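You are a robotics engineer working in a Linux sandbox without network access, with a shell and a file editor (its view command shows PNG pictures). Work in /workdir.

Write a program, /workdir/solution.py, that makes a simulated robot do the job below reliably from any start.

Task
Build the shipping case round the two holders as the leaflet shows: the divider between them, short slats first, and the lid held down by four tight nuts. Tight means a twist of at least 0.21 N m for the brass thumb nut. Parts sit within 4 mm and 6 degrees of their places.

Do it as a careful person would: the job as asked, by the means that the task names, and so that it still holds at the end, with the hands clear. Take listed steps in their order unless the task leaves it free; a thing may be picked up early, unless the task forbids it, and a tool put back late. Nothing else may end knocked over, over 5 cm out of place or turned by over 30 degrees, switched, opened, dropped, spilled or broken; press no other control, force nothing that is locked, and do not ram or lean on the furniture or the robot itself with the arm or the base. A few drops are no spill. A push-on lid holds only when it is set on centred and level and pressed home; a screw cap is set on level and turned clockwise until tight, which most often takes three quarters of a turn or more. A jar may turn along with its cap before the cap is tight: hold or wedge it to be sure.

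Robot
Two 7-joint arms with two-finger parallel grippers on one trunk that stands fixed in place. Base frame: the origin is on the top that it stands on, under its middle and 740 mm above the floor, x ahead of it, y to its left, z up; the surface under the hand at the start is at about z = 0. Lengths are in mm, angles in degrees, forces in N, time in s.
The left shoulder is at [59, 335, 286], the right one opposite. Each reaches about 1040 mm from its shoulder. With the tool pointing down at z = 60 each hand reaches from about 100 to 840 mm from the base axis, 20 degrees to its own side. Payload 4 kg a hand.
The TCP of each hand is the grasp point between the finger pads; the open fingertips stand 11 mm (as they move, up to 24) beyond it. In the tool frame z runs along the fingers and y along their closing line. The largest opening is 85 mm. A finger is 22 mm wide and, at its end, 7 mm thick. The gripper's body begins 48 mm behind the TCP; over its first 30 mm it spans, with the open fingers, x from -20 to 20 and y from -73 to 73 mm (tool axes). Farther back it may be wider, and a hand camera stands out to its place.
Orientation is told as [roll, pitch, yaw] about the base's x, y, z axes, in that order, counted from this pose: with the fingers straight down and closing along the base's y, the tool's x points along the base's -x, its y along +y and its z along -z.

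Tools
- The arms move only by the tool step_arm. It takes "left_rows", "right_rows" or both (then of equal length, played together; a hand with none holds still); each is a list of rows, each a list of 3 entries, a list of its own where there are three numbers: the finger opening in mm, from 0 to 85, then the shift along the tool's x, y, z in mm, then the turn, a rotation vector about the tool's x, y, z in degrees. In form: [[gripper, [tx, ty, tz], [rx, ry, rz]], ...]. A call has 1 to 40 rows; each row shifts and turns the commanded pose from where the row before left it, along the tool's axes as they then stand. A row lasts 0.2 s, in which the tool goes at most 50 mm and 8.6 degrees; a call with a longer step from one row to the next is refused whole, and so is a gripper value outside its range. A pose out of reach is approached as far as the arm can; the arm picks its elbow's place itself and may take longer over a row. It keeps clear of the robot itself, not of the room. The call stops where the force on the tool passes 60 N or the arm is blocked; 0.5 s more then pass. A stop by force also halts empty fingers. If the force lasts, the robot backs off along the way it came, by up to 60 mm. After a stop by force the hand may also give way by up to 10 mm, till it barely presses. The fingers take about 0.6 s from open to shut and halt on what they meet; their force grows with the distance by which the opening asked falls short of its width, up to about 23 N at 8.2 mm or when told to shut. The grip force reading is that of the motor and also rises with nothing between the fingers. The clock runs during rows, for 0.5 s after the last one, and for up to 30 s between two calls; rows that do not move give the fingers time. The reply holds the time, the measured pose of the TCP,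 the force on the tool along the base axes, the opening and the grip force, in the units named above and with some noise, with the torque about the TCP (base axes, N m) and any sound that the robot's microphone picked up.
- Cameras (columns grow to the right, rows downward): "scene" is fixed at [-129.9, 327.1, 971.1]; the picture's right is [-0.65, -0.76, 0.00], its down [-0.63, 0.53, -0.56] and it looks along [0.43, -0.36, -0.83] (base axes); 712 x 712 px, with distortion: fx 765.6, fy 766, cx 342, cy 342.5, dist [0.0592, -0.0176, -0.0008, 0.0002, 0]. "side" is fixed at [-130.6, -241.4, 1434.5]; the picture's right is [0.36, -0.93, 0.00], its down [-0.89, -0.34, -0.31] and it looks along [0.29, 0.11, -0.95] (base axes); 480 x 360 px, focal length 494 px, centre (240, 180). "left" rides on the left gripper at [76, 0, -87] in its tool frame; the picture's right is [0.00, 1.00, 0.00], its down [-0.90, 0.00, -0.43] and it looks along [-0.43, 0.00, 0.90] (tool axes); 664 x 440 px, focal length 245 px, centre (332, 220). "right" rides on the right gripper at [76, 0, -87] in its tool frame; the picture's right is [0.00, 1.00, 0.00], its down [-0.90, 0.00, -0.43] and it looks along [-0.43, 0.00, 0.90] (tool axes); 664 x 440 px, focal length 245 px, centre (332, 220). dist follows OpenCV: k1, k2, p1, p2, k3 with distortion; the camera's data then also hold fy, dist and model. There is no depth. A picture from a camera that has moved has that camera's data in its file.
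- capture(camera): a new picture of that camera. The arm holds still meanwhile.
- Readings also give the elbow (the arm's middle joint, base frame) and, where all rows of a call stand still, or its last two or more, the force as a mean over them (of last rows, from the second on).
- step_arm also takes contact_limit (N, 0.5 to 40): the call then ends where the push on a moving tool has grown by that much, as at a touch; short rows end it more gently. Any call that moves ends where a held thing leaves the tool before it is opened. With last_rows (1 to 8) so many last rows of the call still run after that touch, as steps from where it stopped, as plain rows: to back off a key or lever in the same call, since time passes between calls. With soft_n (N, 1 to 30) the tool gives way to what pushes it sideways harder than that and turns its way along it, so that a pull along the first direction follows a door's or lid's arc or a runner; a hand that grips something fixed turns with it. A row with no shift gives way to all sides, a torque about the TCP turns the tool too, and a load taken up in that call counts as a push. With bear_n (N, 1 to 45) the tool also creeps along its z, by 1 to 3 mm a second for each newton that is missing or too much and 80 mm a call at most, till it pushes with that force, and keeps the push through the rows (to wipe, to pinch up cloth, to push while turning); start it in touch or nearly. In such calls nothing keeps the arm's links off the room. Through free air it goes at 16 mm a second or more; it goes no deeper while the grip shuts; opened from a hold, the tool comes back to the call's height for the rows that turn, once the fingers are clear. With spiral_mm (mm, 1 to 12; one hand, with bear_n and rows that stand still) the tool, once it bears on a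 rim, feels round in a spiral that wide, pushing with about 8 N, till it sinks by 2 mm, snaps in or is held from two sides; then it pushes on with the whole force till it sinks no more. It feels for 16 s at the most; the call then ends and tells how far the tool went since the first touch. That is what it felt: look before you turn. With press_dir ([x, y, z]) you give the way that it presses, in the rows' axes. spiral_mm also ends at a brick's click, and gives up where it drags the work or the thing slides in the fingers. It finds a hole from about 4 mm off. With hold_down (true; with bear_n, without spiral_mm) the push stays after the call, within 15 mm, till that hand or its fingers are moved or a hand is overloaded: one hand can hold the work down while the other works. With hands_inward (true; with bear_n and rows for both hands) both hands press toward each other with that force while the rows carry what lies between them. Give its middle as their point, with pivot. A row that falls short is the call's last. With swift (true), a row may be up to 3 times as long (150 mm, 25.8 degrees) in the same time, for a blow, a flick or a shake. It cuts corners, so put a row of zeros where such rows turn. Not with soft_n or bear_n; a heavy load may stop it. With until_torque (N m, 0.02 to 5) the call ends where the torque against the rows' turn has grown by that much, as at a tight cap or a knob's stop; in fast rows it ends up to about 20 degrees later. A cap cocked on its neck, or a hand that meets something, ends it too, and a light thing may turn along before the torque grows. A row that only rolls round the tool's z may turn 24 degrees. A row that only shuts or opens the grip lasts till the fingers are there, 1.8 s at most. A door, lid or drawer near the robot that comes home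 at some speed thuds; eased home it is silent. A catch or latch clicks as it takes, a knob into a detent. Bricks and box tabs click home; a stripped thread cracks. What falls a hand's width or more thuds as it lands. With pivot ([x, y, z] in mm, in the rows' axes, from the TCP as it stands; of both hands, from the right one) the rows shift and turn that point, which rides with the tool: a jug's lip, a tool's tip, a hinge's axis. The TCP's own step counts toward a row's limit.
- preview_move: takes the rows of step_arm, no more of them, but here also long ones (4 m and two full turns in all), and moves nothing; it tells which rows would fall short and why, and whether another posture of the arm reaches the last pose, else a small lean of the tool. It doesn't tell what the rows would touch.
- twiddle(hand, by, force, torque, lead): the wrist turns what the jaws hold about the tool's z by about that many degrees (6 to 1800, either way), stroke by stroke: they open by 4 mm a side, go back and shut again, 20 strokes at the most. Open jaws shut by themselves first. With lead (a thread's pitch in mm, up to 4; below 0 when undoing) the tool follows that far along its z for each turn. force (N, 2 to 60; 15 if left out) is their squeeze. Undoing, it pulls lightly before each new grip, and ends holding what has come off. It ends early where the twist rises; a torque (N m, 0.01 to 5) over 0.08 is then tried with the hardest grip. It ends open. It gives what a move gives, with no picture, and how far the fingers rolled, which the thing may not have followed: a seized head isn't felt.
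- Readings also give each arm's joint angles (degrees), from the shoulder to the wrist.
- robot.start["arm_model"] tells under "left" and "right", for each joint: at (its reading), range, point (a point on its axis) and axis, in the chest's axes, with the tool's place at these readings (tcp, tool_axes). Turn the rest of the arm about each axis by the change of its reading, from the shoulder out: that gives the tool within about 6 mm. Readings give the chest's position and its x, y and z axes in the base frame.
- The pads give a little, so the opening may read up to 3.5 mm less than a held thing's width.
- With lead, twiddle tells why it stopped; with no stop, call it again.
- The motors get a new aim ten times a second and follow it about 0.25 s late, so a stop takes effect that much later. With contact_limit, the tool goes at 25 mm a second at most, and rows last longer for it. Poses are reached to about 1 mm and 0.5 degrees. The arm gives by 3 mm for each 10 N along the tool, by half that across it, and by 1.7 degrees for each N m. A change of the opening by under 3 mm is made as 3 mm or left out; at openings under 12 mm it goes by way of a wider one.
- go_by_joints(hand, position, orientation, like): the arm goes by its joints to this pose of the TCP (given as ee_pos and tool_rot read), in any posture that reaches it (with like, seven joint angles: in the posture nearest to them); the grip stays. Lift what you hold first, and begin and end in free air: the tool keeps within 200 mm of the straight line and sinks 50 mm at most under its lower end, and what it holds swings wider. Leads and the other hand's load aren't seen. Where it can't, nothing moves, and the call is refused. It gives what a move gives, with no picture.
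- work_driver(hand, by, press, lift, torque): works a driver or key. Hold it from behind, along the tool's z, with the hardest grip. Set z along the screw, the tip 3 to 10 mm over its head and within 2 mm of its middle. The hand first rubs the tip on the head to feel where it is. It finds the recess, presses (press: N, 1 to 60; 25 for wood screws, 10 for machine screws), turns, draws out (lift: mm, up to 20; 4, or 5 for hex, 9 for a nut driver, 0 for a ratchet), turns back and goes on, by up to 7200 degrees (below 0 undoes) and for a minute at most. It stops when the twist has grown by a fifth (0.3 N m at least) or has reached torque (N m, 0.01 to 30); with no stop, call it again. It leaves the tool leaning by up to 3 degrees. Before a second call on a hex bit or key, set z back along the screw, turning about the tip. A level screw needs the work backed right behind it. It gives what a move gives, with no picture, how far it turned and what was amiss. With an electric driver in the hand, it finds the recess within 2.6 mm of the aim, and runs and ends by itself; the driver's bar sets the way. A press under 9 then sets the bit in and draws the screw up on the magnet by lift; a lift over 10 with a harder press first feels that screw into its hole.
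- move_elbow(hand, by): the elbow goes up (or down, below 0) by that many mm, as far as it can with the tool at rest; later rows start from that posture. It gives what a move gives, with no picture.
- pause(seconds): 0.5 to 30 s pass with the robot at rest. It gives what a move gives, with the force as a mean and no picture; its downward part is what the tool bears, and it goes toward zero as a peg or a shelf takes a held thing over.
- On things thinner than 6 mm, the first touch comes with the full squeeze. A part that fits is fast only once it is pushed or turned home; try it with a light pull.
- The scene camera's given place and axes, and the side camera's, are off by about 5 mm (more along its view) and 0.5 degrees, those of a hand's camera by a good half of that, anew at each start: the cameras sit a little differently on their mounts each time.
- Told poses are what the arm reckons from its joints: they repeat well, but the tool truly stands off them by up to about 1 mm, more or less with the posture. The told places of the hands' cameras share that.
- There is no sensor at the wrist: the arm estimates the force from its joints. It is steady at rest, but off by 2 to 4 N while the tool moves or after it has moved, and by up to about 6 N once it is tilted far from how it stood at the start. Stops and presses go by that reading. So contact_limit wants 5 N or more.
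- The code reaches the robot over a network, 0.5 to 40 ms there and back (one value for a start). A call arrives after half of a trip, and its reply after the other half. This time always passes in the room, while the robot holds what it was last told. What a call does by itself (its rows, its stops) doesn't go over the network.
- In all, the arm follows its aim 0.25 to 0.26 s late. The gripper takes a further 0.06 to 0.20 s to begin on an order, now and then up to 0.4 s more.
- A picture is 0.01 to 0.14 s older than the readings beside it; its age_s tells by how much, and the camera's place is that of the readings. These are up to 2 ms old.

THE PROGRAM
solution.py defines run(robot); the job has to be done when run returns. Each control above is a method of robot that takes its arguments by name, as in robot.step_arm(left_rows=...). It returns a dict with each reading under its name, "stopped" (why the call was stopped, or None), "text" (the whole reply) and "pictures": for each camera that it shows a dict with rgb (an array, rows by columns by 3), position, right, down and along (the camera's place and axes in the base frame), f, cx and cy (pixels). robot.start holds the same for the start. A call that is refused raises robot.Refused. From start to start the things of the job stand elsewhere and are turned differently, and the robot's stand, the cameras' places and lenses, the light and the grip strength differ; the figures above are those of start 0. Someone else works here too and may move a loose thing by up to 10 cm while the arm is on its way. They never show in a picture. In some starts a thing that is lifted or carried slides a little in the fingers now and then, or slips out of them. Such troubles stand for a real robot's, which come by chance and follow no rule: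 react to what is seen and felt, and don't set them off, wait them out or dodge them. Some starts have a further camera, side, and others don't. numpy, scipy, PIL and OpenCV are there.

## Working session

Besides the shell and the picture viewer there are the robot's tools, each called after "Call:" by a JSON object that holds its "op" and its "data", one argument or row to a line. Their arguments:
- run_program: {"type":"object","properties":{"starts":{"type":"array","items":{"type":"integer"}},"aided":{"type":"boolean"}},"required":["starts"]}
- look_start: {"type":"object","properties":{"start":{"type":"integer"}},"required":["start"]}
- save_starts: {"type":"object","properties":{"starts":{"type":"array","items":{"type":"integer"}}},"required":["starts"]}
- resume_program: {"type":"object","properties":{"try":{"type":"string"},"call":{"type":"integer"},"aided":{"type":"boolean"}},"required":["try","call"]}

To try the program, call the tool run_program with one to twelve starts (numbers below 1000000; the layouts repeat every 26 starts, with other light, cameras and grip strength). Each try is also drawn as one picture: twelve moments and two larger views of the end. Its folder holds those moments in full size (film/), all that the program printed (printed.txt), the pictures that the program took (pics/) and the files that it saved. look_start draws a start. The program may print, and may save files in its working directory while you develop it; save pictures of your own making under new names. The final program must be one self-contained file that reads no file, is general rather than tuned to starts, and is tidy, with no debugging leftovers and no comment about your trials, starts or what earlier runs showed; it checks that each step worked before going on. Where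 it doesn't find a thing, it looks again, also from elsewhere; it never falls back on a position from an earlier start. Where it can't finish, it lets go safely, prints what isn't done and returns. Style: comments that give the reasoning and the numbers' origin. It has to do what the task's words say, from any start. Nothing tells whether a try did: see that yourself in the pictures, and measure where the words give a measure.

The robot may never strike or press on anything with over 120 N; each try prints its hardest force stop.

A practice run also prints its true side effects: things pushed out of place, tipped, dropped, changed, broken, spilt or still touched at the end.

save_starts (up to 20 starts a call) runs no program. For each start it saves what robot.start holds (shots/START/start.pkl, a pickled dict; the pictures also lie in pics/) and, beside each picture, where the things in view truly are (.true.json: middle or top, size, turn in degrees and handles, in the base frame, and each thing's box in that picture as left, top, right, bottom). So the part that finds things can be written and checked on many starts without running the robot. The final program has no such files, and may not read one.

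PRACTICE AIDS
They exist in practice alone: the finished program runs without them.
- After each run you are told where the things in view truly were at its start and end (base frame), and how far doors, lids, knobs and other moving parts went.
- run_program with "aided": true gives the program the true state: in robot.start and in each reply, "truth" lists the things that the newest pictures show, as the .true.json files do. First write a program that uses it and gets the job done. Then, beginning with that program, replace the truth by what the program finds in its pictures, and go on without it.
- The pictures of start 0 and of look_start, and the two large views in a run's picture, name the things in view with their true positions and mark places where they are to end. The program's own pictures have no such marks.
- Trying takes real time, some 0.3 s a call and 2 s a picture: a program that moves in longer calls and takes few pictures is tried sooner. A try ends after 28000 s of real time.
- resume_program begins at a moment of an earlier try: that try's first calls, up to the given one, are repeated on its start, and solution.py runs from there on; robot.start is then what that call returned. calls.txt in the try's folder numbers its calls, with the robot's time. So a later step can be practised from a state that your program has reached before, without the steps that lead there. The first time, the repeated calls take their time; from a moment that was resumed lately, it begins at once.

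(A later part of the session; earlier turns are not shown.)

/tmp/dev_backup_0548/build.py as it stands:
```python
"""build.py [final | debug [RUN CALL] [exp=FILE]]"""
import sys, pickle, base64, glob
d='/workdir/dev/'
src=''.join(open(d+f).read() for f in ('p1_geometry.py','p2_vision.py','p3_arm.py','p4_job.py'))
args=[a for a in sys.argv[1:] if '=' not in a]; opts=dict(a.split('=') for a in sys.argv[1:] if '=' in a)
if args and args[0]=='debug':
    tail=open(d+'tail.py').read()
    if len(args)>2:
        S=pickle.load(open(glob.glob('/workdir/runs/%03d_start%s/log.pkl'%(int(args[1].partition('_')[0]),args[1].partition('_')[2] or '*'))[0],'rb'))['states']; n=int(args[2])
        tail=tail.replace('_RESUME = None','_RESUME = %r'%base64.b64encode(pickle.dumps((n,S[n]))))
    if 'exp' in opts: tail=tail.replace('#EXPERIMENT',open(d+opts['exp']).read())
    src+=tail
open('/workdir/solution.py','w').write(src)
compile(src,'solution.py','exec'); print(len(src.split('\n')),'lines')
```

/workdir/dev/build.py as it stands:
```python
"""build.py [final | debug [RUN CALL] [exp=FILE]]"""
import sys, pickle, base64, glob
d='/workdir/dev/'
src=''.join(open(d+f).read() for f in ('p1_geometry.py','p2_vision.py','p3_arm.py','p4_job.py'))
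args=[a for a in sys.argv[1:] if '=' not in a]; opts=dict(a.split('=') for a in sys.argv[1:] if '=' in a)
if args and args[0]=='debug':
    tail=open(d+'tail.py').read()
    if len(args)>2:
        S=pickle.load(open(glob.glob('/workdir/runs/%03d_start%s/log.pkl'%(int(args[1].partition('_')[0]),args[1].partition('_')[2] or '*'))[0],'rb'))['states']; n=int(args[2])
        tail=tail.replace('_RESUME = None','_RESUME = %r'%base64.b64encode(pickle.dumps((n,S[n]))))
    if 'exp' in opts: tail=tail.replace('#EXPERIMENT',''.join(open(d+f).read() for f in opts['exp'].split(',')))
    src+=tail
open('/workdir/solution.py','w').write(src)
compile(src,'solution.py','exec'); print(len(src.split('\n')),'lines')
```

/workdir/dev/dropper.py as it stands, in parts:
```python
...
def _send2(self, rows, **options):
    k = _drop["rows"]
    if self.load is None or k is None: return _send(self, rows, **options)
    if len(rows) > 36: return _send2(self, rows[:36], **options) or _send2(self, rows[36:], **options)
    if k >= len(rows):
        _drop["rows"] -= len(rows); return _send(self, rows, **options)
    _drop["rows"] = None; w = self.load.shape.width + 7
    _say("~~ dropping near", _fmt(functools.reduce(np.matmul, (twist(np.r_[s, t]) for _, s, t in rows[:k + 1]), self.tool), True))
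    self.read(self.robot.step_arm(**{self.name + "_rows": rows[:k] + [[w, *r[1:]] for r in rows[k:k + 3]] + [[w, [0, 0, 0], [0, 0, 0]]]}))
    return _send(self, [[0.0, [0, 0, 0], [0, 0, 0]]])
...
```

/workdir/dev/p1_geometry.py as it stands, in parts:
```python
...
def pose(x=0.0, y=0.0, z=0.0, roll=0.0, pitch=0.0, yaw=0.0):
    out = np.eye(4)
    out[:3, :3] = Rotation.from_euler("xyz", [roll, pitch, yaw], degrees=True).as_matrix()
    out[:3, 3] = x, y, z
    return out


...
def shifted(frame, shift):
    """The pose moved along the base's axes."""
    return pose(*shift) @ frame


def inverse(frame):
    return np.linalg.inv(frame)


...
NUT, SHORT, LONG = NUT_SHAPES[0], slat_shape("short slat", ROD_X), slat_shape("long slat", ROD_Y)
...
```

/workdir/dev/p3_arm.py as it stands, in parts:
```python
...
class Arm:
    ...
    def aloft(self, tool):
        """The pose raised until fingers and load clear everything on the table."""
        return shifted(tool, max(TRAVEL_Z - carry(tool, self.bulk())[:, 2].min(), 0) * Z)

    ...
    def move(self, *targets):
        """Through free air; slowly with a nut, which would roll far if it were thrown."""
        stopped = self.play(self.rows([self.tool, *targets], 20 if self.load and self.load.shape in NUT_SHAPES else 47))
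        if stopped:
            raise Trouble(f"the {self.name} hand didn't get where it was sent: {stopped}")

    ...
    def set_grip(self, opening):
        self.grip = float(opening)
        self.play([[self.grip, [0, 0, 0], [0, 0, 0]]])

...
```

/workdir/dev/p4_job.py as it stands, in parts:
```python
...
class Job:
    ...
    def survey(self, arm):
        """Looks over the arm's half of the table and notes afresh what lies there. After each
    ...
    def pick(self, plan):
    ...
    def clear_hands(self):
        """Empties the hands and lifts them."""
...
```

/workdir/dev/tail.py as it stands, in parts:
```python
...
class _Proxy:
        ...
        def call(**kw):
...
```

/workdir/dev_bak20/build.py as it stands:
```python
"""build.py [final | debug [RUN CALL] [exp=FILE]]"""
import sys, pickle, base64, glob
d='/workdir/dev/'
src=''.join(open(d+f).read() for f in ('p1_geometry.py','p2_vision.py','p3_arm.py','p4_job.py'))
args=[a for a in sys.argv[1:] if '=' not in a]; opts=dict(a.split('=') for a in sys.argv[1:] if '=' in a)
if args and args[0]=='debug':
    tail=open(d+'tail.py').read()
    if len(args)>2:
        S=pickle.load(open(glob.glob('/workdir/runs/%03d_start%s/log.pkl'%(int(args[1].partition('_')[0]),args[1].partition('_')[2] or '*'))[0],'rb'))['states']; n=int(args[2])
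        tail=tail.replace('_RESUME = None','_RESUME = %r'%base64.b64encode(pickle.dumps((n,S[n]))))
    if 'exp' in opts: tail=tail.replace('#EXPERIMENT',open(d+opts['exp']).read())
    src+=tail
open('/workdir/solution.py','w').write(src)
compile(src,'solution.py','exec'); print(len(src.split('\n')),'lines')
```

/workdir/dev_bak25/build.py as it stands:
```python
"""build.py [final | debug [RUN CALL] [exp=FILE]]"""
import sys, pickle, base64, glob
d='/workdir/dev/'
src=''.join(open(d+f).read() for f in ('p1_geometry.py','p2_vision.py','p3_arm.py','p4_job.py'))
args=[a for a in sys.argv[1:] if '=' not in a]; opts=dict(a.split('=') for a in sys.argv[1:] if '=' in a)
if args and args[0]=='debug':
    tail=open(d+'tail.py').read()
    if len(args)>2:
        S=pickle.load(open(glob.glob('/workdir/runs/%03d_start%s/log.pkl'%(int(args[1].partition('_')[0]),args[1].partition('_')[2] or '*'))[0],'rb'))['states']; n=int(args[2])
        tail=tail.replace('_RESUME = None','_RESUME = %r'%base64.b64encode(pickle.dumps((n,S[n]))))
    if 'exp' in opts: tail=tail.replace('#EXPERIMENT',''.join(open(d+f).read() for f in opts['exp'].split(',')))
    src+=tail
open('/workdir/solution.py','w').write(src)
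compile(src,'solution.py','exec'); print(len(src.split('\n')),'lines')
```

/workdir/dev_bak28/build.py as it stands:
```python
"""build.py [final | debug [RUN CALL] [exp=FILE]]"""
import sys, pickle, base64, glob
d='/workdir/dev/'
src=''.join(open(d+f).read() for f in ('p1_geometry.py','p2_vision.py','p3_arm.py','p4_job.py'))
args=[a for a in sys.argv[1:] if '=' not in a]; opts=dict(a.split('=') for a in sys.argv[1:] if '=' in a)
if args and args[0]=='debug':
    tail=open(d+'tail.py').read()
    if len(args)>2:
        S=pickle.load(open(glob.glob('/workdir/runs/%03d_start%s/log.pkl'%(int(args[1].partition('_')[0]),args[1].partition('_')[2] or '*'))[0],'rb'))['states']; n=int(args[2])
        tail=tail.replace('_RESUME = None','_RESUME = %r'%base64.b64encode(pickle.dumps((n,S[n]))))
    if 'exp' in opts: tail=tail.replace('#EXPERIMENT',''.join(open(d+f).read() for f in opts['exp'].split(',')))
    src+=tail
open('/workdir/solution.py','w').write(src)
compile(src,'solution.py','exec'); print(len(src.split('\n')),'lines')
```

```bash
cd /workdir; ls runs/029_start31 | head; for r in runs/029_start* runs/028_start*; do echo "$r: $(grep -c "heard" $r/log.txt) thuds; $(grep '~~ dropping' $r/log.txt | sed 's/~~ dropping near //; s/|.*//' | tr '\n' ' ')"; done; grep -n "heard\|insert,\|misfit" runs/029_start31/log.txt | sed -E 's/ F \[.*(\[.heard.*)/ \1/' | cut -c1-150 | sed -n 1,70p
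```

```text
calls.txt
film
film.png
log.pkl
log.txt
pics
printed.txt
solution.py
runs/029_start27: 0 thuds; 
runs/029_start31: 6 thuds; (407.2 -229.5 244.0  (361.3 -238.0 155.8  (405.1 219.5 234.9  
runs/029_start37: 7 thuds; (458.3 -207.4 235.0  (370.6 -87.0 275.2  (477.7 207.5 66.2  
runs/029_start39: 7 thuds; (393.5 -323.2 68.2  (412.5 206.1 67.9  
runs/029_start41: 8 thuds; (405.1 117.6 235.0  (371.6 158.0 66.7  (456.1 -177.0 249.8  
runs/029_start42: 5 thuds; (376.0 -339.4 77.8  (400.3 139.6 66.8  (449.7 231.1 66.6  
runs/029_start43: 6 thuds; (467.3 -25.1 218.0  (395.8 65.1 257.7  (468.5 486.6 67.3  
runs/029_start44: 8 thuds; (380.0 -421.0 67.7  (471.5 -214.5 249.2  
runs/028_start22: 7 thuds; 
runs/028_start25: 8 thuds; 
runs/028_start7: 7 thuds; 
runs/028_start9: 6 thuds; 
44:== call 34 real 124s: insert, 20 steps left, next divider
61:   misfit 0.63 [38.7 38.4]
65:   misfit 1.07 [11.6 12.1]
81:== call 57 real 175s: insert, 19 steps left, next holder
99:   misfit 0.89 [40.3 40.5 40.1 40.3]
101:   misfit 0.66 [39.7 39.7 39.8 39.8]
105:   misfit 0.64 [12.8 12.7 13.1 12.9]
120:== call 80 real 227s: insert, 18 steps left, next holder
138:   misfit 0.78 [40.9 41.1 41.1 41.3]
142:   misfit 0.90 [12.5 12.5 12.8 12.8]
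157:== call 102 real 275s: insert, 17 steps left, next short slat
169:   misfit 0.76 [204.3 203.7]
173:   misfit 0.72 [169.2 169.5]
174:#112 t180.0 r1.4 step_arm right {'right_rows': 1} [400.1, 92.6, 196.8] [0.2, 20.2, 180.0] ['heard: thud']
188:== call 122 real 320s: insert, 16 steps left, next short slat
200:   misfit 1.33 [204.2 204.1]
202:   misfit 0.84 [202.2 201.9]
204:   misfit 0.31 [200.9 201.4]
208:   misfit 0.30 [169.  168.9]
209:#134 t206.4 r1.5 step_arm right {'right_rows': 1} [410.3, -112.8, 198.2] [-0.3, 20.5, -0.1] ['heard: thud']
225:== call 146 real 362s: insert, 15 steps left, next long slat
237:   misfit 0.43 [204.3 204.4]
241:   misfit 1.08 [168.9 168.8]
256:== call 166 real 399s: insert, 14 steps left, next long slat
268:   misfit 0.46 [203.1 203.7]
272:   misfit 1.18 [170.  169.1]
288:== call 187 real 441s: insert, 13 steps left, next short slat
300:   misfit 0.59 [204.4 204.5]
304:   misfit 0.71 [168.4 168.6]
339:== call 224 real 528s: insert, 12 steps left, next short slat
351:   misfit 0.94 [204. 204.]
353:   misfit 0.69 [202.4 201.7]
357:   misfit 0.78 [168.8 169.3]
358:#235 t340.9 r1.8 step_arm right {'right_rows': 1} [411.2, -112.8, 198.6] [0.1, 20.2, -0.2] ['heard: thud']
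373:== call 246 real 563s: insert, 11 steps left, next long slat
385:   misfit 0.70 [203.4 203.7]
389:   misfit 1.39 [168.8 169.2]
404:== call 266 real 604s: insert, 10 steps left, next long slat
417:   misfit 0.24 [204.1 204.8]
421:   misfit 0.59 [167.8 168.2]
438:== call 288 real 649s: insert, 9 steps left, next short slat
450:   misfit 0.81 [202.6 203.7]
452:   misfit 0.71 [203.1 202.6]
456:   misfit 0.68 [168.4 168.6]
471:== call 309 real 690s: insert, 8 steps left, next short slat
483:   misfit 0.54 [204.3 204.7]
487:   misfit 0.92 [168.6 169.1]
503:== call 330 real 727s: insert, 7 steps left, next long slat
514:   misfit 0.29 [203.5 203.5]
518:   misfit 0.29 [169.5 169.5]
533:== call 350 real 769s: insert, 6 steps left, next long slat
546:   misfit 0.45 [204.6 204.6]
550:   misfit 0.93 [197.6 197.6]
553:== call 363 real 796s: insert, 6 steps left, next long slat
566:   misfit 0.83 [204.5 204.3]
568:   misfit 1.51 [201.3 202.2]
570:   misfit 0.53 [201.  201.9]
574:   misfit 1.15 [169.  167.1]
590:== call 388 real 840s: insert, 5 steps left, next lid
603:   misfit 0.68 [203.8 203.9 203.8 203.9]
607:   misfit 1.51 [173.7 173.8 173.6 173.7]
643:== call 436 real 963s: insert, 4 steps left, next nut
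647:#438 t611.9 r2.1 step_arm right {'right_rows': 4} [423.8, -200.0, 245.1] [-0.3, 0.2, 140.1] ['heard: thud']
677:== call 472 real 1044s: insert, 4 steps left, next nut
690:   misfit 0.34 [204.1]
694:   misfit 0.68 [190.]
711:#495 t707.0 r11.2 step_arm right {'right_rows': 36} [361.7, -238.5, 196.2] [-0.4, 0.2, 179.7] ['heard: thud']
742:== call 530 real 1202s: insert, 3 steps left, next nut
755:   misfit 0.67 [204.2]
759:   misfit 0.27 [189.5]
```

```bash
cd /workdir && grep -l "dropped" runs/*/* 2>/dev/null | head -20; ls runs/029_start31/; head -c 1500 runs/029_start31/printed.txt
```

```text
runs/029_start27/solution.py
runs/029_start31/solution.py
runs/029_start37/solution.py
runs/029_start39/solution.py
runs/029_start41/solution.py
runs/029_start42/solution.py
runs/029_start43/solution.py
runs/029_start44/solution.py
calls.txt
film
film.png
log.pkl
log.txt
pics
printed.txt
solution.py
Looking again: the short slat isn't where it was.
Looking again: the nut slipped out of the fingers.
Looking again: the nut slipped out of the fingers.
Looking again: the nut slipped out of the fingers.
Looking again: no nut can be had.
Looking again: no nut can be had.
Looking again: no nut can be had.
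Looking again: no nut can be had.
Looking again: no nut can be had.
Looking again: no nut can be had.
Not done: nut.
end: real 1641 s, robot 1093 s, 724 calls, 1 steps left
```

```bash
cd /workdir && sed -n '225,338p' runs/029_start31/log.txt | grep -v "hand \[" | sed -E "s/ M \[[^]]*\]//; s/step_arm //; s/'(left|right)_rows': //; s/'contact_limit': /cl/; s/ q \[[^]]*\]//" | cut -c1-190
```

```text
== call 146 real 362s: insert, 15 steps left, next long slat
#148 t225.7 r6.7 left {15} [417.5, 95.1, 314.2] [-0.2, 19.6, 90.0] F [2.0, -1.2, -0.9] w 18.0 g25  
   fit138 case  [149] (403.2 -8.9 -0.5 | 0.1 0.4 0.0) moved [-1.9, 1.0, -0.5, 0.1, 0.4, 0.0] s0.71
#150 t227.1 r2.2 left {4} [465.3, -4.6, 246.3] [0.4, 19.9, 90.0] F [0.1, 0.4, -1.5] w 18.0 g24  
   fit143 case  [149, 151] (403.2 -8.7 -0.1 | 0.2 0.4 0.1) moved [-0.6, 0.3, -0.1, 0.2, 0.4, 0.1] s0.71
   fit144 case  [151] (403.3 -8.9 -0.1 | 0.2 0.4 0.2) moved [0.1, -0.1, 0.0, -0.0, -0.0, 0.1] s0.85
#152 t228.3 r1.5 left {3, cl8} [466.8, -4.0, 237.4] [0.7, 19.6, 90.6] F [0.5, -0.2, -0.5] w 18.0 g25  
#153 t229.0 r1.2 left {1, cl8} [466.5, -4.0, 233.8] [0.7, 19.6, 90.6] F [0.7, -0.5, -0.2] w 18.0 g25  
   misfit 0.43 [204.3 204.4]
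#154 t231.4 r5.0 left {9, cl8} [466.8, -3.9, 198.5] [-0.1, 19.7, 90.3] F [1.8, -0.3, -0.9] w 18.0 g24  
   misfit 1.08 [168.9 168.8]
#156 t232.3 r1.2 left {1} [466.9, -3.9, 198.3] [-0.1, 19.7, 89.8] F [1.6, -0.8, -0.7] w 26.0 g0  
#157 t233.1 r1.0 left {1} [466.4, -3.7, 242.8] [-0.1, 19.7, 89.8] F [1.2, -1.2, -2.8] w 26.0 g0  
   fit149 long slat  [158] (467.0 -9.8 38.3 | 0.5 -0.2 90.2) moved [-1.0, -1.5, -0.1, 0.1, 0.0, 0.1] s0.88
== call 158 real 384s: put_in, 14 steps left, next long slat
   plan 0.3s cost 0.9 left long slat  (289.3 225.2 -0.0 | -0.2 -0.0 174.3) tool (293.9 224.7 29.7 | 0.2 20.0 -5.7) w18 o38 
#159 t237.2 r3.3 left {16} [293.3, 224.3, 244.4] [0.2, 20.1, -5.5] F [3.7, -0.2, -1.8] w 38.0 g0  
   fit150 long slat  [160] (289.6 225.3 -0.2 | 0.0 0.0 174.2) moved [-0.4, -0.2, -0.2, 0.0, 0.0, -0.1] s1.00
#161 t238.7 r1.4 left {5} [293.4, 224.3, 72.0] [-0.1, 20.2, -5.7] F [1.9, 1.2, -0.7] w 38.0 g0  
   fit151 long slat  [162] (289.6 224.7 -0.6 | -0.0 0.0 174.2) moved [0.0, 0.6, -0.6, -0.0, 0.0, -0.1] s1.00
   fit152 long slat  [160, 162] (289.7 224.9 -0.4 | 0.0 0.0 174.2) moved [-0.1, -0.2, -0.4, 0.0, 0.0, 0.1] s0.97
#163 t241.3 r2.5 left {10, cl8} [294.5, 224.0, 28.8] [-0.2, 20.1, -5.7] F [2.4, -0.6, 0.1] w 38.0 g0  
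   fit153 long slat  [164, 162] (289.1 224.7 -1.1 | 0.0 0.0 174.2) moved [0.5, 0.3, -1.1, 0.0, 0.0, -0.0] s0.98
#165 t242.5 r1.6 left {1} [295.2, 224.7, 28.6] [0.2, 19.8, -5.5] F [1.9, -0.6, 0.3] w 18.0 g25  
#166 t244.4 r3.8 left {7} [295.0, 225.2, 248.0] [0.1, 19.9, -6.0] F [2.3, 0.4, -3.0] w 18.0 g25  
== call 166 real 399s: insert, 14 steps left, next long slat
#168 t248.8 r8.1 left {19} [392.4, 97.7, 316.5] [0.3, 19.7, 90.5] F [0.6, -0.8, -1.7] w 18.0 g25  
   fit158 case  [169] (404.5 -9.3 -0.2 | -0.0 0.0 0.1) moved [0.6, -0.1, -0.2, -0.0, 0.0, -0.0] s0.67
#170 t250.2 r2.6 left {4} [342.6, -3.5, 246.8] [0.0, 20.1, 90.3] F [0.7, -0.5, -1.9] w 18.0 g25  
   fit163 case  [169, 171] (404.6 -9.1 0.0 | 0.0 0.0 0.1) moved [-0.0, 0.1, 0.0, 0.0, 0.0, 0.0] s0.71
   fit164 case  [171] (404.7 -9.1 0.0 | 0.0 0.0 0.1) moved [0.1, 0.0, -0.0, 0.0, -0.0, 0.1] s0.75
#172 t251.4 r2.1 left {3, cl8} [342.9, -3.2, 238.4] [0.0, 19.7, 90.2] F [-0.7, 0.4, -1.3] w 18.0 g25  
#173 t252.2 r1.5 left {1, cl8} [342.1, -2.6, 233.3] [0.1, 19.7, 90.2] F [-0.4, 0.1, -0.9] w 18.0 g25  
   misfit 0.46 [203.1 203.7]
#174 t254.3 r3.8 left {8, cl8} [341.4, -3.4, 199.5] [-0.2, 20.1, 90.0] F [1.5, -0.2, -1.4] w 18.0 g25  
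   misfit 1.18 [170.  169.1]
#176 t255.3 r2.1 left {1} [341.4, -3.4, 199.4] [-0.2, 20.1, 90.0] F [1.3, 0.0, -0.7] w 26.0 g0  
#177 t256.0 r0.6 left {1} [342.0, -3.2, 243.5] [-0.4, 20.1, 90.1] F [1.1, -0.8, -0.2] w 26.0 g0  
   fit169 long slat  [178] (341.9 -9.2 38.5 | -0.0 0.0 90.3) moved [0.0, 0.7, -0.5, -0.0, 0.0, 0.2] s0.88
== call 178 real 422s: put_in, 13 steps left, next short slat
   plan 0.2s cost 1.4 right short slat  (267.0 -399.6 -0.2 | -0.1 0.1 176.9) tool (271.6 -399.9 29.5 | 0.1 19.9 -3.1) w18 o38 
#179 t260.4 r4.5 left {18} [421.0, 500.1, 301.0] [0.1, 0.1, 40.0] F [1.9, -0.8, -1.1] w 26.0 g0  
#180 t263.3 r2.4 right {12} [272.6, -399.4, 242.8] [0.1, 19.6, -3.2] F [0.9, -2.0, 0.5] w 38.0 g0  
   fit170 short slat  [181] (266.6 -400.0 -0.6 | 0.0 -0.0 176.7) moved [0.3, 0.4, -0.6, 0.0, -0.0, -0.2] s1.00
#182 t265.6 r2.1 right {5} [270.5, -400.9, 72.6] [-0.2, 20.1, -3.3] F [-1.0, -1.3, 1.4] w 38.0 g0  
   fit171 short slat  [183] (267.6 -399.7 -1.0 | 0.0 -0.0 176.8) moved [-1.0, -0.4, -1.0, 0.0, -0.0, 0.1] s0.95
   fit172 short slat  [181, 183] (267.4 -399.9 -0.8 | 0.0 0.0 176.7) moved [0.2, 0.2, -0.8, 0.0, 0.0, -0.0] s0.92
#184 t268.2 r2.3 right {10, cl8} [271.6, -399.5, 28.6] [-0.1, 20.2, -3.3] F [-1.3, -1.6, 1.3] w 38.0 g0  
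   fit173 short slat  [185, 183] (267.6 -399.8 -1.0 | 0.0 0.0 176.7) moved [-0.2, -0.1, -1.0, 0.0, 0.0, -0.0] s0.92
#186 t269.2 r1.3 right {1} [271.6, -399.6, 28.7] [-0.1, 20.2, -3.3] F [-1.4, -1.8, 1.6] w 18.0 g25  
#187 t271.9 r4.3 right {7} [271.1, -400.1, 245.5] [-0.1, 20.2, -3.3] F [0.7, -0.6, -0.8] w 18.0 g25  
== call 187 real 441s: insert, 13 steps left, next short slat
#189 t278.1 r11.4 right {28} [302.3, 42.8, 263.7] [-0.1, 20.3, 179.7] F [1.0, 0.5, -1.3] w 18.0 g26  
   fit178 case  [190] (404.7 -10.3 -0.5 | -0.0 -0.0 -0.0) moved [0.1, -1.2, -0.5, -0.0, -0.0, -0.1] s0.73
#191 t280.2 r3.4 right {4} [400.9, 92.7, 246.4] [0.0, 20.3, 179.8] F [-2.4, -2.0, 0.2] w 18.0 g24  
   fit183 case  [190, 192] (404.7 -10.6 -0.7 | -0.1 -0.0 -0.1) moved [0.1, -0.4, -0.7, -0.1, -0.0, -0.0] s0.75
   fit184 case  [192] (404.8 -10.6 -0.7 | -0.1 -0.0 -0.1) moved [0.1, 0.1, 0.0, -0.0, 0.0, -0.0] s0.81
#193 t281.4 r2.0 right {3, cl8} [399.8, 92.7, 236.2] [0.0, 20.3, -179.8] F [-1.6, -2.2, -0.1] w 18.0 g25  
#194 t282.4 r1.5 right {1, cl8} [400.3, 92.8, 232.9] [-0.1, 20.3, 179.6] F [-1.9, -1.4, 0.7] w 18.0 g24  
   misfit 0.59 [204.4 204.5]
#195 t284.7 r3.0 right {9, cl8} [401.2, 92.6, 197.0] [0.0, 20.2, -179.8] F [-0.9, -0.6, 1.1] w 18.0 g25  
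   misfit 0.71 [168.4 168.6]
#197 t285.7 r1.5 right {1} [401.2, 92.6, 196.9] [0.0, 20.2, -179.8] F [-0.9, -0.6, 1.7] w 26.0 g0  
#198 t287.1 r1.2 right {1} [401.4, 92.8, 243.2] [0.0, 20.2, -179.8] F [0.2, -0.2, 1.8] w 26.0 g0  
   fit189 short slat  [199] (404.7 92.7 64.8 | -0.1 -0.1 -0.1) moved [-0.1, 0.2, -0.2, -0.0, -0.0, -0.0] s0.83
== call 199 real 468s: put_in, 12 steps left, next short slat
   plan 0.1s cost 1.5 right short slat  (244.5 -302.2 0.1 | 0.0 0.1 178.9) tool (249.1 -302.3 29.8 | -0.0 19.9 -1.1) w18 o26 
#200 t294.0 r7.5 right {27} [250.2, -302.5, 245.3] [-0.1, 19.9, -0.9] F [-0.9, -0.2, 0.9] w 26.0 g0  
   fit190 short slat  [201] (244.6 -302.4 -0.4 | 0.0 -0.0 178.9) moved [-0.1, 0.2, -0.4, 0.0, -0.0, -0.0] s1.00
#202 t295.7 r1.5 right {5} [248.4, -302.4, 71.6] [-0.2, 20.0, -1.4] F [-0.6, -1.9, 1.4] w 26.0 g0  
   fit191 short slat  [203] (244.6 -301.7 0.0 | 0.0 0.0 177.9) moved [-0.0, -0.7, 0.0, 0.0, 0.0, -1.0] s0.05
!! TROUBLE the short slat isn't where it was
#204 t297.2 r1.8 right {5} [248.7, -302.5, 243.5] [-0.1, 19.7, -1.4] F [-1.3, -0.6, -0.5] w 26.0 g0  
== call 204 real 481s: survey, 12 steps left, next short slat
#205 t299.2 r1.7 right {7} [391.3, -462.3, 268.7] [0.1, 25.3, -10.0] F [-0.3, 1.3, -0.7] w 85.2 g0  
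#207 t301.6 r2.4 right {9} [491.6, -391.2, 319.7] [-0.2, 14.7, -70.0] F [-1.0, -0.2, 0.6] w 85.2 g0  
#209 t304.9 r4.0 right {14} [410.9, -420.8, 290.9] [0.1, 0.3, -150.1] F [-0.8, -2.1, 0.2] w 85.2 g0  
#211 t306.7 r1.7 right {5} [400.9, -241.7, 259.7] [0.0, 9.7, -130.1] F [0.5, -0.4, 0.6] w 85.2 g0  
#213 t310.9 r5.1 right {18} [321.3, -162.5, 270.6] [0.4, 20.1, -60.0] F [-0.8, -3.5, -0.8] w 85.2 g0  
#215 t314.1 r3.1 right {13} [471.0, -120.1, 329.4] [-0.1, 20.3, 0.3] F [-0.7, -2.3, -0.8] w 85.2 g0  
   case (405.2 -10.4 -0.6 | 0.1 0.0 -0.1) s0.72
   detect lid 0.2s (213.7 17.2 -0.5 | -0.0 0.2 81.9)s0.95
   detect short slat 0.3s (224.6 -344.7 -0.2 | 0.0 -0.0 4.9)s0.96 (204.9 -471.2 -0.2 | 0.0 -0.1 1.0)s0.96 (270.8 -236.6 -0.1 | -0.1 -0.1 0.9)s0.93
   detect long slat 0.4s
   detect nut 0.2s (360.7 -483.4 -0.1 | -0.0 0.0 -0.0)s0.88 (401.9 -374.6 -0.2 | -0.0 0.0 0.0)s0.86
== call 216 real 510s: put_in, 12 steps left, next short slat
   plan 0.2s cost 0.8 right short slat  (270.8 -236.6 -0.1 | -0.1 -0.1 0.9) tool (275.4 -236.5 29.6 | -0.1 19.9 0.9) w18 o38 
#217 t323.6 r9.6 right {7} [275.1, -238.1, 230.6] [0.1, 20.0, 0.8] F [0.5, -0.6, 0.6] w 38.0 g0  
   fit192 short slat  [218] (270.5 -236.9 -0.5 | -0.0 0.0 0.9) moved [-0.2, -0.3, -0.5, -0.0, 0.0, -0.1] s0.90
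#219 t325.1 r1.2 right {5} [275.4, -236.0, 71.2] [-0.1, 20.2, 1.3] F [-2.0, 0.3, -0.5] w 38.0 g0  
   fit193 short slat  [220] (271.5 -236.7 -0.9 | 0.0 0.0 1.0) moved [1.0, 0.2, -0.9, 0.0, 0.0, 0.1] s1.00
   fit194 short slat  [218, 220] (271.3 -236.7 -0.9 | -0.0 -0.0 1.0) moved [-0.1, -0.0, -0.9, -0.0, -0.0, -0.0] s0.80
#221 t327.7 r2.3 right {10, cl8} [276.3, -237.1, 29.3] [0.3, 19.8, 0.8] F [0.1, -1.2, -0.1] w 38.0 g0  
   fit195 short slat  [222, 220] (271.2 -236.7 -0.8 | -0.0 -0.1 0.9) moved [-0.1, 0.1, -0.8, -0.0, -0.1, -0.1] s0.98
#223 t328.7 r1.1 right {1} [276.8, -236.1, 29.6] [0.3, 19.8, 0.8] F [-0.3, -1.5, -0.4] w 18.0 g25  
#224 t330.6 r2.7 right {7} [276.8, -235.7, 247.2] [0.3, 19.7, 0.8] F [-0.7, -0.5, -1.2] w 18.0 g25  
```

```bash
cd /workdir && python3 - <<'E'
import glob,re
# thuds per slat release, in order
for f in sorted(glob.glob('runs/02[589]*/log.txt')):
    out=[]; cur=None
    for l in open(f):
        m=re.search(r'== call.*: (\w+), (\d+) steps left, next (.*)',l)
        if m:
            if m.group(1)=='insert' and 'slat' in m.group(3): out.append(m.group(3)[0]); cur=len(out)-1
            else: cur=None
        elif 'thud' in l and cur is not None: out[cur]=out[cur].upper()
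    print(f.split('/')[1],''.join(out))
E
```

```text
025_start10 SSLLSSLlssll
025_start17 SsLLSSllsslLl
025_start18 SSLLSSLlssll
025_start19 SSLLSSllssll
025_start2 SSlLSSllsslLl
025_start20 SSLLSSLlssll
025_start21 SSLLSSllssll
025_start22 SslLSSllssll
025_start23 SSLlSSlLssll
025_start24 SSLLSsLlssll
025_start28 SSLLSSllssll
025_start7 SSlLSSLlsssll
028_start22 SSLLSSLlssll
028_start25 SSlLSsSLlSssll
028_start7 SSLLSSLlssll
028_start9 SSLLSSllssll
029_start27 
029_start31 SSllsSllsslll
029_start37 sSSLlsSLlssll
029_start39 SSLLSSLlssll
029_start41 SSLLSSllssll
029_start42 SSLlSslLssll
029_start43 SSLlSSLlssll
029_start44 sSLLSSlLssll
```

```bash
cd /workdir && cat > solution.py <<'E'
def run(robot):
    print(robot.pause(seconds=0.5)["text"][:200])
E
sed -n '150,180p' runs/029_start31/calls.txt | cut -c1-150
```

```text
150 227.1 s step_arm
151 227.2 s capture
152 228.3 s step_arm
153 229.0 s step_arm
154 231.4 s step_arm
155 231.4 s capture
156 232.3 s step_arm
157 233.1 s step_arm
158 233.1 s capture
159 237.2 s step_arm
160 237.2 s capture
161 238.7 s step_arm
162 238.8 s capture
163 241.3 s step_arm
164 241.3 s capture
165 242.5 s step_arm
166 244.4 s step_arm
167 244.4 s capture
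168 248.8 s step_arm
169 248.9 s capture
170 250.2 s step_arm
171 250.3 s capture
172 251.4 s step_arm
173 252.2 s step_arm
174 254.3 s step_arm
175 254.3 s capture
176 255.3 s step_arm
177 256.0 s step_arm
178 256.0 s capture
179 260.4 s step_arm
180 263.3 s step_arm
```

Call:
{"op": "resume_program", "data": {
  "try": "029_start31",
  "call": 178
}}

```text
start 31: the program ran to its end; ended at 257 s after 1 calls; force stops 0; side effects: none; picture: runs/030_start31/film.png
truly, at the start (base frame, mm): case floor middle [405.0, -10.0, 99.0], turned -90.0 degrees; short slat middle [222.0, -173.0, 14.0], turned 12.0 degrees; short slat middle [251.0, -258.0, 14.0], turned 1.0 degrees; long slat middle [307.0, 177.0, 14.0], turned -1.0 degrees; long slat middle [290.0, 224.0, 14.0], turned -6.0 degrees; short slat middle [245.0, -302.0, 14.0], turned -1.0 degrees; short slat middle [225.0, -344.0, 14.0], turned 5.0 degrees; long slat middle [259.0, 277.0, 14.0], turned -1.0 degrees; long slat middle [313.0, 323.0, 14.0], turned 1.0 degrees; short slat middle [268.0, -400.0, 14.0], turned -3.0 degrees; short slat middle [205.0, -471.0, 14.0], turned 1.0 degrees; long slat middle [247.0, 364.0, 14.0], turned -3.0 degrees; long slat middle [289.0, 439.0, 14.0], turned -2.0 degrees; waxed holder middle [412.0, -218.0, 79.0], turned -17.0 degrees; waxed holder middle [506.0, -378.0, 79.0], turned -90.0 degrees; card divider middle [479.0, 255.0, 76.0], turned -111.0 degrees
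truly, at the end (base frame, mm): case floor middle [405.0, -10.0, 99.0], turned -90.0 degrees; short slat middle [405.0, 94.0, 26.0], turned 179.0 degrees; short slat middle [405.0, -114.0, 26.0], turned 0.0 degrees; long slat middle [468.0, -11.0, 53.0], turned 90.0 degrees; long slat middle [343.0, -10.0, 53.0], turned 90.0 degrees; short slat middle [245.0, -302.0, 14.0], turned -1.0 degrees; short slat middle [225.0, -344.0, 14.0], turned 5.0 degrees; long slat middle [259.0, 277.0, 14.0], turned -1.0 degrees; long slat middle [313.0, 323.0, 14.0], turned 1.0 degrees; short slat middle [268.0, -400.0, 14.0], turned -3.0 degrees; short slat middle [205.0, -471.0, 14.0], turned 1.0 degrees; long slat middle [247.0, 364.0, 14.0], turned -3.0 degrees; long slat middle [289.0, 439.0, 14.0], turned -2.0 degrees; waxed holder middle [405.0, -56.0, 91.0], turned 90.0 degrees; waxed holder middle [404.0, 36.0, 91.0], turned -90.0 degrees; card divider middle [404.0, -10.0, 82.0], turned 180.0 degrees
time: 257.1
left_ee_pos: [341.6, -3.3, 243.2]
left_tool_rot: [-0.2, 20.1, 90.1]
left_ft_force: [1.2, -0.8, -0.1]
left_mean force: [1.13, -0.77, -0.13]
left_moment: [0.13, 0.13, -0.09]
left_grip_width:
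```

Call:
{"op": "resume_program", "data": {
  "try": "029_start31",
  "call": 436
}}

```text
start 31: the program ran to its end; ended at 608 s after 1 calls; force stops 0; side effects: none; picture: runs/031_start31/film.png
truly, at the start (base frame, mm): case floor middle [405.0, -10.0, 99.0], turned -90.0 degrees; short slat middle [222.0, -173.0, 14.0], turned 12.0 degrees; short slat middle [251.0, -258.0, 14.0], turned 1.0 degrees; long slat middle [307.0, 177.0, 14.0], turned -1.0 degrees; long slat middle [290.0, 224.0, 14.0], turned -6.0 degrees; short slat middle [245.0, -302.0, 14.0], turned -1.0 degrees; short slat middle [225.0, -344.0, 14.0], turned 5.0 degrees; long slat middle [259.0, 277.0, 14.0], turned -1.0 degrees; long slat middle [313.0, 323.0, 14.0], turned 1.0 degrees; short slat middle [268.0, -400.0, 14.0], turned -3.0 degrees; short slat middle [205.0, -471.0, 14.0], turned 1.0 degrees; long slat middle [247.0, 364.0, 14.0], turned -3.0 degrees; long slat middle [289.0, 439.0, 14.0], turned -2.0 degrees; waxed holder middle [412.0, -218.0, 79.0], turned -17.0 degrees; waxed holder middle [506.0, -378.0, 79.0], turned -90.0 degrees; card divider middle [479.0, 255.0, 76.0], turned -111.0 degrees
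truly, at the end (base frame, mm): case floor middle [415.0, -1.0, 99.0], turned -90.0 degrees; short slat middle [416.0, 103.0, 26.0], turned 179.0 degrees; short slat middle [415.0, -105.0, 26.0], turned 0.0 degrees; long slat middle [478.0, -2.0, 53.0], turned 90.0 degrees; long slat middle [353.0, 0.0, 53.0], turned 90.0 degrees; short slat middle [416.0, -105.0, 80.0], turned 0.0 degrees; short slat middle [416.0, 102.0, 134.0], turned -180.0 degrees; long slat middle [477.0, 0.0, 107.0], turned 89.0 degrees; long slat middle [477.0, 0.0, 161.0], turned 90.0 degrees; short slat middle [416.0, 102.0, 80.0], turned 180.0 degrees; short slat middle [414.0, -103.0, 134.0], turned 0.0 degrees; long slat middle [353.0, 0.0, 107.0], turned 90.0 degrees; long slat middle [341.0, -10.0, 161.0], turned 90.0 degrees; waxed holder middle [416.0, -46.0, 91.0], turned 89.0 degrees; waxed holder middle [414.0, 46.0, 91.0], turned -90.0 degrees; card divider middle [414.0, -1.0, 82.0], turned 180.0 degrees
time: 608.1
left_ee_pos: [421.2, 501.0, 277.3]
left_tool_rot: [-0.2, 0.0, 40.2]
left_ft_force: [1.2, -0.8, -0.3]
left_mean force: [1.23, -0.73, -0.32]
left_moment: [0.13, 0.17, -0.09]
left_grip_width:
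```

```bash
cd /workdir && cat > dev/e7.py <<'E'
# practice only: lets short slats go from rising heights over their own places
def experiment(job):
    job.survey(job.arms[0]); arm = job.arms[0]
    step = [s for s in job.steps if s.shape is SHORT][0]
    for h in (30, 60, 90, 120, 160, 200):
        try:
            plan = job.plan(step); job.pick(plan); job.tried = []
            arm.move(shifted(plan.part.pose @ inverse(arm.load.pose), h * Z))
            arm.load = None; arm.set_grip(30); r = arm.robot.pause(seconds=0.5)
            print(h, np.round(plan.part.pose[:2, 3])); arm.move(arm.aloft(arm.tool))
        except Trouble as t: print(h, t); job.clear_hands()
E
python3 dev/build.py debug exp=e7.py
```

```text
1894 lines
```

Call:
{"op": "run_program", "data": {
  "starts": [31,39,42,37]
}}

```text
start 31: the program ran to its end; ended at 107 s after 80 calls; force stops 0; side effects: none; picture: runs/032_start31/film.png
truly, at the start (base frame, mm): case floor middle [405.0, -10.0, 99.0], turned -90.0 degrees; short slat middle [222.0, -173.0, 14.0], turned 12.0 degrees; short slat middle [251.0, -258.0, 14.0], turned 1.0 degrees; long slat middle [307.0, 177.0, 14.0], turned -1.0 degrees; long slat middle [290.0, 224.0, 14.0], turned -6.0 degrees; short slat middle [245.0, -302.0, 14.0], turned -1.0 degrees; short slat middle [225.0, -344.0, 14.0], turned 5.0 degrees; long slat middle [259.0, 277.0, 14.0], turned -1.0 degrees; long slat middle [313.0, 323.0, 14.0], turned 1.0 degrees; short slat middle [268.0, -400.0, 14.0], turned -3.0 degrees; short slat middle [205.0, -471.0, 14.0], turned 1.0 degrees; long slat middle [247.0, 364.0, 14.0], turned -3.0 degrees; long slat middle [289.0, 439.0, 14.0], turned -2.0 degrees; waxed holder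 middle [412.0, -218.0, 79.0], turned -17.0 degrees; waxed holder middle [506.0, -378.0, 79.0], turned -90.0 degrees; card divider middle [479.0, 255.0, 76.0], turned -111.0 degrees
truly, at the end (base frame, mm): case floor middle [405.0, -10.0, 99.0], turned -90.0 degrees; short slat middle [218.0, -159.0, 14.0], turned 19.0 degrees; short slat middle [248.0, -175.0, 9.0], turned 19.0 degrees; long slat middle [307.0, 177.0, 14.0], turned -1.0 degrees; long slat middle [290.0, 224.0, 14.0], turned -6.0 degrees; short slat middle [245.0, -302.0, 14.0], turned -1.0 degrees; short slat middle [227.0, -389.0, 9.0], turned 20.0 degrees; long slat middle [259.0, 277.0, 14.0], turned -1.0 degrees; long slat middle [313.0, 323.0, 14.0], turned 1.0 degrees; short slat middle [267.0, -435.0, 9.0], turned 5.0 degrees; short slat middle [205.0, -471.0, 14.0], turned 1.0 degrees; long slat middle [247.0, 364.0, 14.0], turned -3.0 degrees; long slat middle [289.0, 439.0, 14.0], turned -2.0 degrees; waxed holder middle [412.0, -218.0, 79.0], turned -17.0 degrees; waxed holder middle [506.0, -378.0, 79.0], turned -90.0 degrees; card divider middle [479.0, 255.0, 76.0], turned -111.0 degrees
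30 [ 222. -173.]
60 [ 251. -258.]
90 [ 267. -400.]
120 [ 245. -302.]
160 [ 225. -344.]
200 the fingers met something on the way to the short slat
end: real 117 s, robot 107 s, 80 calls, 24 steps left

start 39: the program ran to its end; ended at 104 s after 73 calls; force stops 0; side effects: none; picture: runs/032_start39/film.png
truly, at the start (base frame, mm): case floor middle [405.0, -60.0, 99.0], turned -90.0 degrees; short slat middle [211.0, -230.0, 14.0], turned -15.0 degrees; short slat middle [248.0, -298.0, 14.0], turned -5.0 degrees; long slat middle [267.0, 118.0, 14.0], turned -2.0 degrees; long slat middle [286.0, 176.0, 14.0], turned 6.0 degrees; short slat middle [232.0, -343.0, 14.0], turned -2.0 degrees; short slat middle [199.0, -400.0, 14.0], turned 3.0 degrees; long slat middle [300.0, 223.0, 14.0], turned 0.0 degrees; long slat middle [297.0, 271.0, 14.0], turned -2.0 degrees; short slat middle [237.0, -449.0, 14.0], turned 1.0 degrees; short slat middle [237.0, -525.0, 14.0], turned 18.0 degrees; long slat middle [291.0, 332.0, 14.0], turned 0.0 degrees; long slat middle [270.0, 389.0, 14.0], turned -4.0 degrees; waxed holder middle [415.0, -250.0, 79.0], turned -74.0 degrees; waxed holder middle [498.0, -388.0, 79.0], turned -76.0 degrees; card divider middle [457.0, 127.0, 76.0], turned -79.0 degrees
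truly, at the end (base frame, mm): case floor middle [405.0, -60.0, 99.0], turned -90.0 degrees; short slat middle [208.0, -225.0, 14.0], turned -19.0 degrees; short slat middle [250.0, -278.0, 14.0], turned -16.0 degrees; long slat middle [267.0, 118.0, 14.0], turned -2.0 degrees; long slat middle [286.0, 176.0, 14.0], turned 6.0 degrees; short slat middle [229.0, -319.0, 9.0], turned -16.0 degrees; short slat middle [199.0, -400.0, 14.0], turned 3.0 degrees; long slat middle [300.0, 223.0, 14.0], turned 0.0 degrees; long slat middle [297.0, 271.0, 14.0], turned -2.0 degrees; short slat middle [237.0, -449.0, 14.0], turned 1.0 degrees; short slat middle [291.0, -734.0, 14.0], turned 20.0 degrees; long slat middle [291.0, 332.0, 14.0], turned 0.0 degrees; long slat middle [270.0, 389.0, 14.0], turned -4.0 degrees; waxed holder middle [415.0, -250.0, 79.0], turned -74.0 degrees; waxed holder middle [498.0, -388.0, 79.0], turned -76.0 degrees; card divider middle [457.0, 127.0, 76.0], turned -79.0 degrees
30 [ 250. -297.]
60 [ 213. -230.]
90 [ 233. -343.]
120 the short slat isn't where it was
160 the short slat isn't where it was
200 [ 239. -524.]
end: real 109 s, robot 104 s, 73 calls, 24 steps left

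start 42: the program ran to its end; ended at 100 s after 69 calls; force stops 0; side effects: none; picture: runs/032_start42/film.png
truly, at the start (base frame, mm): case floor middle [399.0, -111.0, 99.0], turned -92.0 degrees; short slat middle [207.0, -272.0, 14.0], turned -11.0 degrees; short slat middle [249.0, -342.0, 14.0], turned -7.0 degrees; long slat middle [282.0, 81.0, 14.0], turned 2.0 degrees; long slat middle [267.0, 124.0, 14.0], turned 0.0 degrees; short slat middle [181.0, -393.0, 14.0], turned 5.0 degrees; short slat middle [244.0, -446.0, 14.0], turned 4.0 degrees; long slat middle [205.0, 175.0, 14.0], turned 1.0 degrees; long slat middle [293.0, 236.0, 14.0], turned -1.0 degrees; short slat middle [226.0, -497.0, 14.0], turned 4.0 degrees; short slat middle [225.0, -567.0, 14.0], turned 24.0 degrees; long slat middle [300.0, 271.0, 14.0], turned 0.0 degrees; long slat middle [348.0, 376.0, 14.0], turned -3.0 degrees; waxed holder middle [423.0, -331.0, 79.0], turned -96.0 degrees; waxed holder middle [439.0, -465.0, 79.0], turned -90.0 degrees; card divider middle [445.0, 162.0, 76.0], turned -56.0 degrees
truly, at the end (base frame, mm): 
30 [ 225. -568.]
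60 [ 251. -341.]
90 the short slat isn't where it was
120 [ 182. -393.]
160 the fingers met something on the way to the short slat
200 [ 227. -497.]
end: real 105 s, robot 100 s, 69 calls, 24 steps left

start 37: the program ran to its end; ended at 105 s after 71 calls; force stops 0; side effects: none; picture: runs/032_start37/film.png
truly, at the start (base frame, mm): case floor middle [399.0, -103.0, 99.0], turned -91.0 degrees; short slat middle [212.0, -302.0, 14.0], turned 3.0 degrees; short slat middle [251.0, -352.0, 14.0], turned 4.0 degrees; long slat middle [284.0, 85.0, 14.0], turned 2.0 degrees; long slat middle [295.0, 130.0, 14.0], turned 2.0 degrees; short slat middle [252.0, -393.0, 14.0], turned 0.0 degrees; short slat middle [264.0, -455.0, 14.0], turned 2.0 degrees; long slat middle [272.0, 177.0, 14.0], turned 4.0 degrees; long slat middle [302.0, 227.0, 14.0], turned -2.0 degrees; short slat middle [268.0, -500.0, 14.0], turned -5.0 degrees; short slat middle [299.0, -542.0, 14.0], turned 0.0 degrees; long slat middle [275.0, 277.0, 14.0], turned 4.0 degrees; long slat middle [286.0, 349.0, 14.0], turned -12.0 degrees; waxed holder middle [407.0, -333.0, 79.0], turned -51.0 degrees; waxed holder middle [477.0, -472.0, 79.0], turned -94.0 degrees; card divider middle [449.0, 134.0, 76.0], turned -91.0 degrees
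truly, at the end (base frame, mm): case floor middle [399.0, -103.0, 99.0], turned -91.0 degrees; short slat middle [212.0, -316.0, 9.0], turned 7.0 degrees; short slat middle [251.0, -351.0, 14.0], turned 4.0 degrees; long slat middle [284.0, 85.0, 14.0], turned 2.0 degrees; long slat middle [295.0, 130.0, 14.0], turned 2.0 degrees; short slat middle [253.0, -446.0, 14.0], turned 3.0 degrees; short slat middle [264.0, -464.0, 14.0], turned 3.0 degrees; long slat middle [272.0, 177.0, 14.0], turned 4.0 degrees; long slat middle [302.0, 227.0, 14.0], turned -2.0 degrees; short slat middle [268.0, -499.0, 14.0], turned -3.0 degrees; short slat middle [296.0, -525.0, 9.0], turned -3.0 degrees; long slat middle [275.0, 277.0, 14.0], turned 4.0 degrees; long slat middle [286.0, 349.0, 14.0], turned -12.0 degrees; waxed holder middle [408.0, -333.0, 79.0], turned -51.0 degrees; waxed holder middle [477.0, -472.0, 79.0], turned -94.0 degrees; card divider middle [449.0, 134.0, 76.0], turned -91.0 degrees
30 [ 211. -302.]
60 [ 252. -393.]
90 [ 250. -352.]
120 the short slat slipped out of the fingers
160 the short slat isn't where it was
200 the fingers met something on the way to the short slat
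end: real 110 s, robot 105 s, 71 calls, 24 steps left
```

```bash
cd /workdir && cat > dev/e8.py <<'E'
def experiment(job):
    job.steps = job.steps[:7]
    job.run()
E
python3 dev/build.py debug exp=e8.py
```

```text
1886 lines
```

Call:
{"op": "run_program", "data": {
  "starts": [31,57]
}}

```text
start 31: the program ran to its end; ended at 387 s after 181 calls; force stops 0; side effects: none; picture: runs/033_start31/film.png
truly, at the start (base frame, mm): case floor middle [405.0, -10.0, 99.0], turned -90.0 degrees; short slat middle [222.0, -173.0, 14.0], turned 12.0 degrees; short slat middle [251.0, -258.0, 14.0], turned 1.0 degrees; long slat middle [307.0, 177.0, 14.0], turned -1.0 degrees; long slat middle [290.0, 224.0, 14.0], turned -6.0 degrees; short slat middle [245.0, -302.0, 14.0], turned -1.0 degrees; short slat middle [225.0, -344.0, 14.0], turned 5.0 degrees; long slat middle [259.0, 277.0, 14.0], turned -1.0 degrees; long slat middle [313.0, 323.0, 14.0], turned 1.0 degrees; short slat middle [268.0, -400.0, 14.0], turned -3.0 degrees; short slat middle [205.0, -471.0, 14.0], turned 1.0 degrees; long slat middle [247.0, 364.0, 14.0], turned -3.0 degrees; long slat middle [289.0, 439.0, 14.0], turned -2.0 degrees; waxed holder middle [412.0, -218.0, 79.0], turned -17.0 degrees; waxed holder middle [506.0, -378.0, 79.0], turned -90.0 degrees; card divider middle [479.0, 255.0, 76.0], turned -111.0 degrees
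truly, at the end (base frame, mm): case floor middle [405.0, -10.0, 99.0], turned -90.0 degrees; short slat middle [222.0, -173.0, 14.0], turned 12.0 degrees; short slat middle [251.0, -258.0, 14.0], turned 1.0 degrees; long slat middle [307.0, 177.0, 14.0], turned -1.0 degrees; long slat middle [290.0, 224.0, 14.0], turned -6.0 degrees; short slat middle [245.0, -302.0, 14.0], turned -1.0 degrees; short slat middle [225.0, -344.0, 14.0], turned 5.0 degrees; long slat middle [259.0, 277.0, 14.0], turned -1.0 degrees; long slat middle [313.0, 323.0, 14.0], turned 1.0 degrees; short slat middle [268.0, -400.0, 14.0], turned -3.0 degrees; short slat middle [205.0, -471.0, 14.0], turned 1.0 degrees; long slat middle [247.0, 364.0, 14.0], turned -3.0 degrees; long slat middle [289.0, 439.0, 14.0], turned -2.0 degrees; waxed holder middle [412.0, -218.0, 79.0], turned -17.0 degrees; waxed holder middle [506.0, -378.0, 79.0], turned -90.0 degrees; card divider middle [414.0, 280.0, 30.0], turned -111.0 degrees
Looking again: the divider slipped out of the fingers.
Looking again: no divider can be had.
Looking again: no divider can be had.
Looking again: no divider can be had.
Looking again: no divider can be had.
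Looking again: no divider can be had.
Looking again: no divider can be had.
Not done: divider, holder, holder, short slat, short slat, long slat, long slat.
end: real 485 s, robot 387 s, 181 calls, 7 steps left

start 57: the program ran to its end; ended at 415 s after 265 calls; force stops 0; side effects: none; picture: runs/033_start57/film.png
truly, at the start (base frame, mm): case floor middle [405.0, -10.0, 99.0], turned -90.0 degrees; short slat middle [223.0, -173.0, 14.0], turned 12.0 degrees; short slat middle [251.0, -258.0, 14.0], turned 1.0 degrees; long slat middle [307.0, 177.0, 14.0], turned -1.0 degrees; long slat middle [290.0, 225.0, 14.0], turned -6.0 degrees; short slat middle [245.0, -302.0, 14.0], turned -1.0 degrees; short slat middle [225.0, -344.0, 14.0], turned 5.0 degrees; long slat middle [259.0, 277.0, 14.0], turned -1.0 degrees; long slat middle [313.0, 323.0, 14.0], turned 1.0 degrees; short slat middle [268.0, -399.0, 14.0], turned -3.0 degrees; short slat middle [205.0, -471.0, 14.0], turned 1.0 degrees; long slat middle [246.0, 365.0, 14.0], turned -3.0 degrees; long slat middle [288.0, 439.0, 14.0], turned -2.0 degrees; waxed holder middle [412.0, -218.0, 79.0], turned -17.0 degrees; waxed holder middle [506.0, -378.0, 79.0], turned -90.0 degrees; card divider middle [479.0, 255.0, 76.0], turned -111.0 degrees
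truly, at the end (base frame, mm): case floor middle [405.0, -7.0, 99.0], turned -89.0 degrees; short slat middle [223.0, -173.0, 14.0], turned 12.0 degrees; short slat middle [251.0, -258.0, 14.0], turned 1.0 degrees; long slat middle [468.0, -7.0, 53.0], turned 91.0 degrees; long slat middle [290.0, 225.0, 14.0], turned -6.0 degrees; short slat middle [404.0, 97.0, 26.0], turned -180.0 degrees; short slat middle [225.0, -346.0, 14.0], turned 4.0 degrees; long slat middle [259.0, 277.0, 14.0], turned -1.0 degrees; long slat middle [313.0, 322.0, 14.0], turned 1.0 degrees; short slat middle [406.0, -109.0, 26.0], turned 0.0 degrees; short slat middle [205.0, -471.0, 14.0], turned 1.0 degrees; long slat middle [343.0, -7.0, 61.0], turned 90.0 degrees; long slat middle [288.0, 439.0, 14.0], turned -2.0 degrees; waxed holder middle [407.0, -52.0, 91.0], turned 90.0 degrees; waxed holder middle [405.0, 39.0, 91.0], turned -89.0 degrees; card divider middle [405.0, -7.0, 82.0], turned -179.0 degrees
Looking again: the divider isn't to be seen in its place.
Looking again: the divider isn't where it was.
Looking again: the fingers met something on the way to the long slat.
The case is built and its four nuts are tight.
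end: real 582 s, robot 415 s, 265 calls, 0 steps left
```

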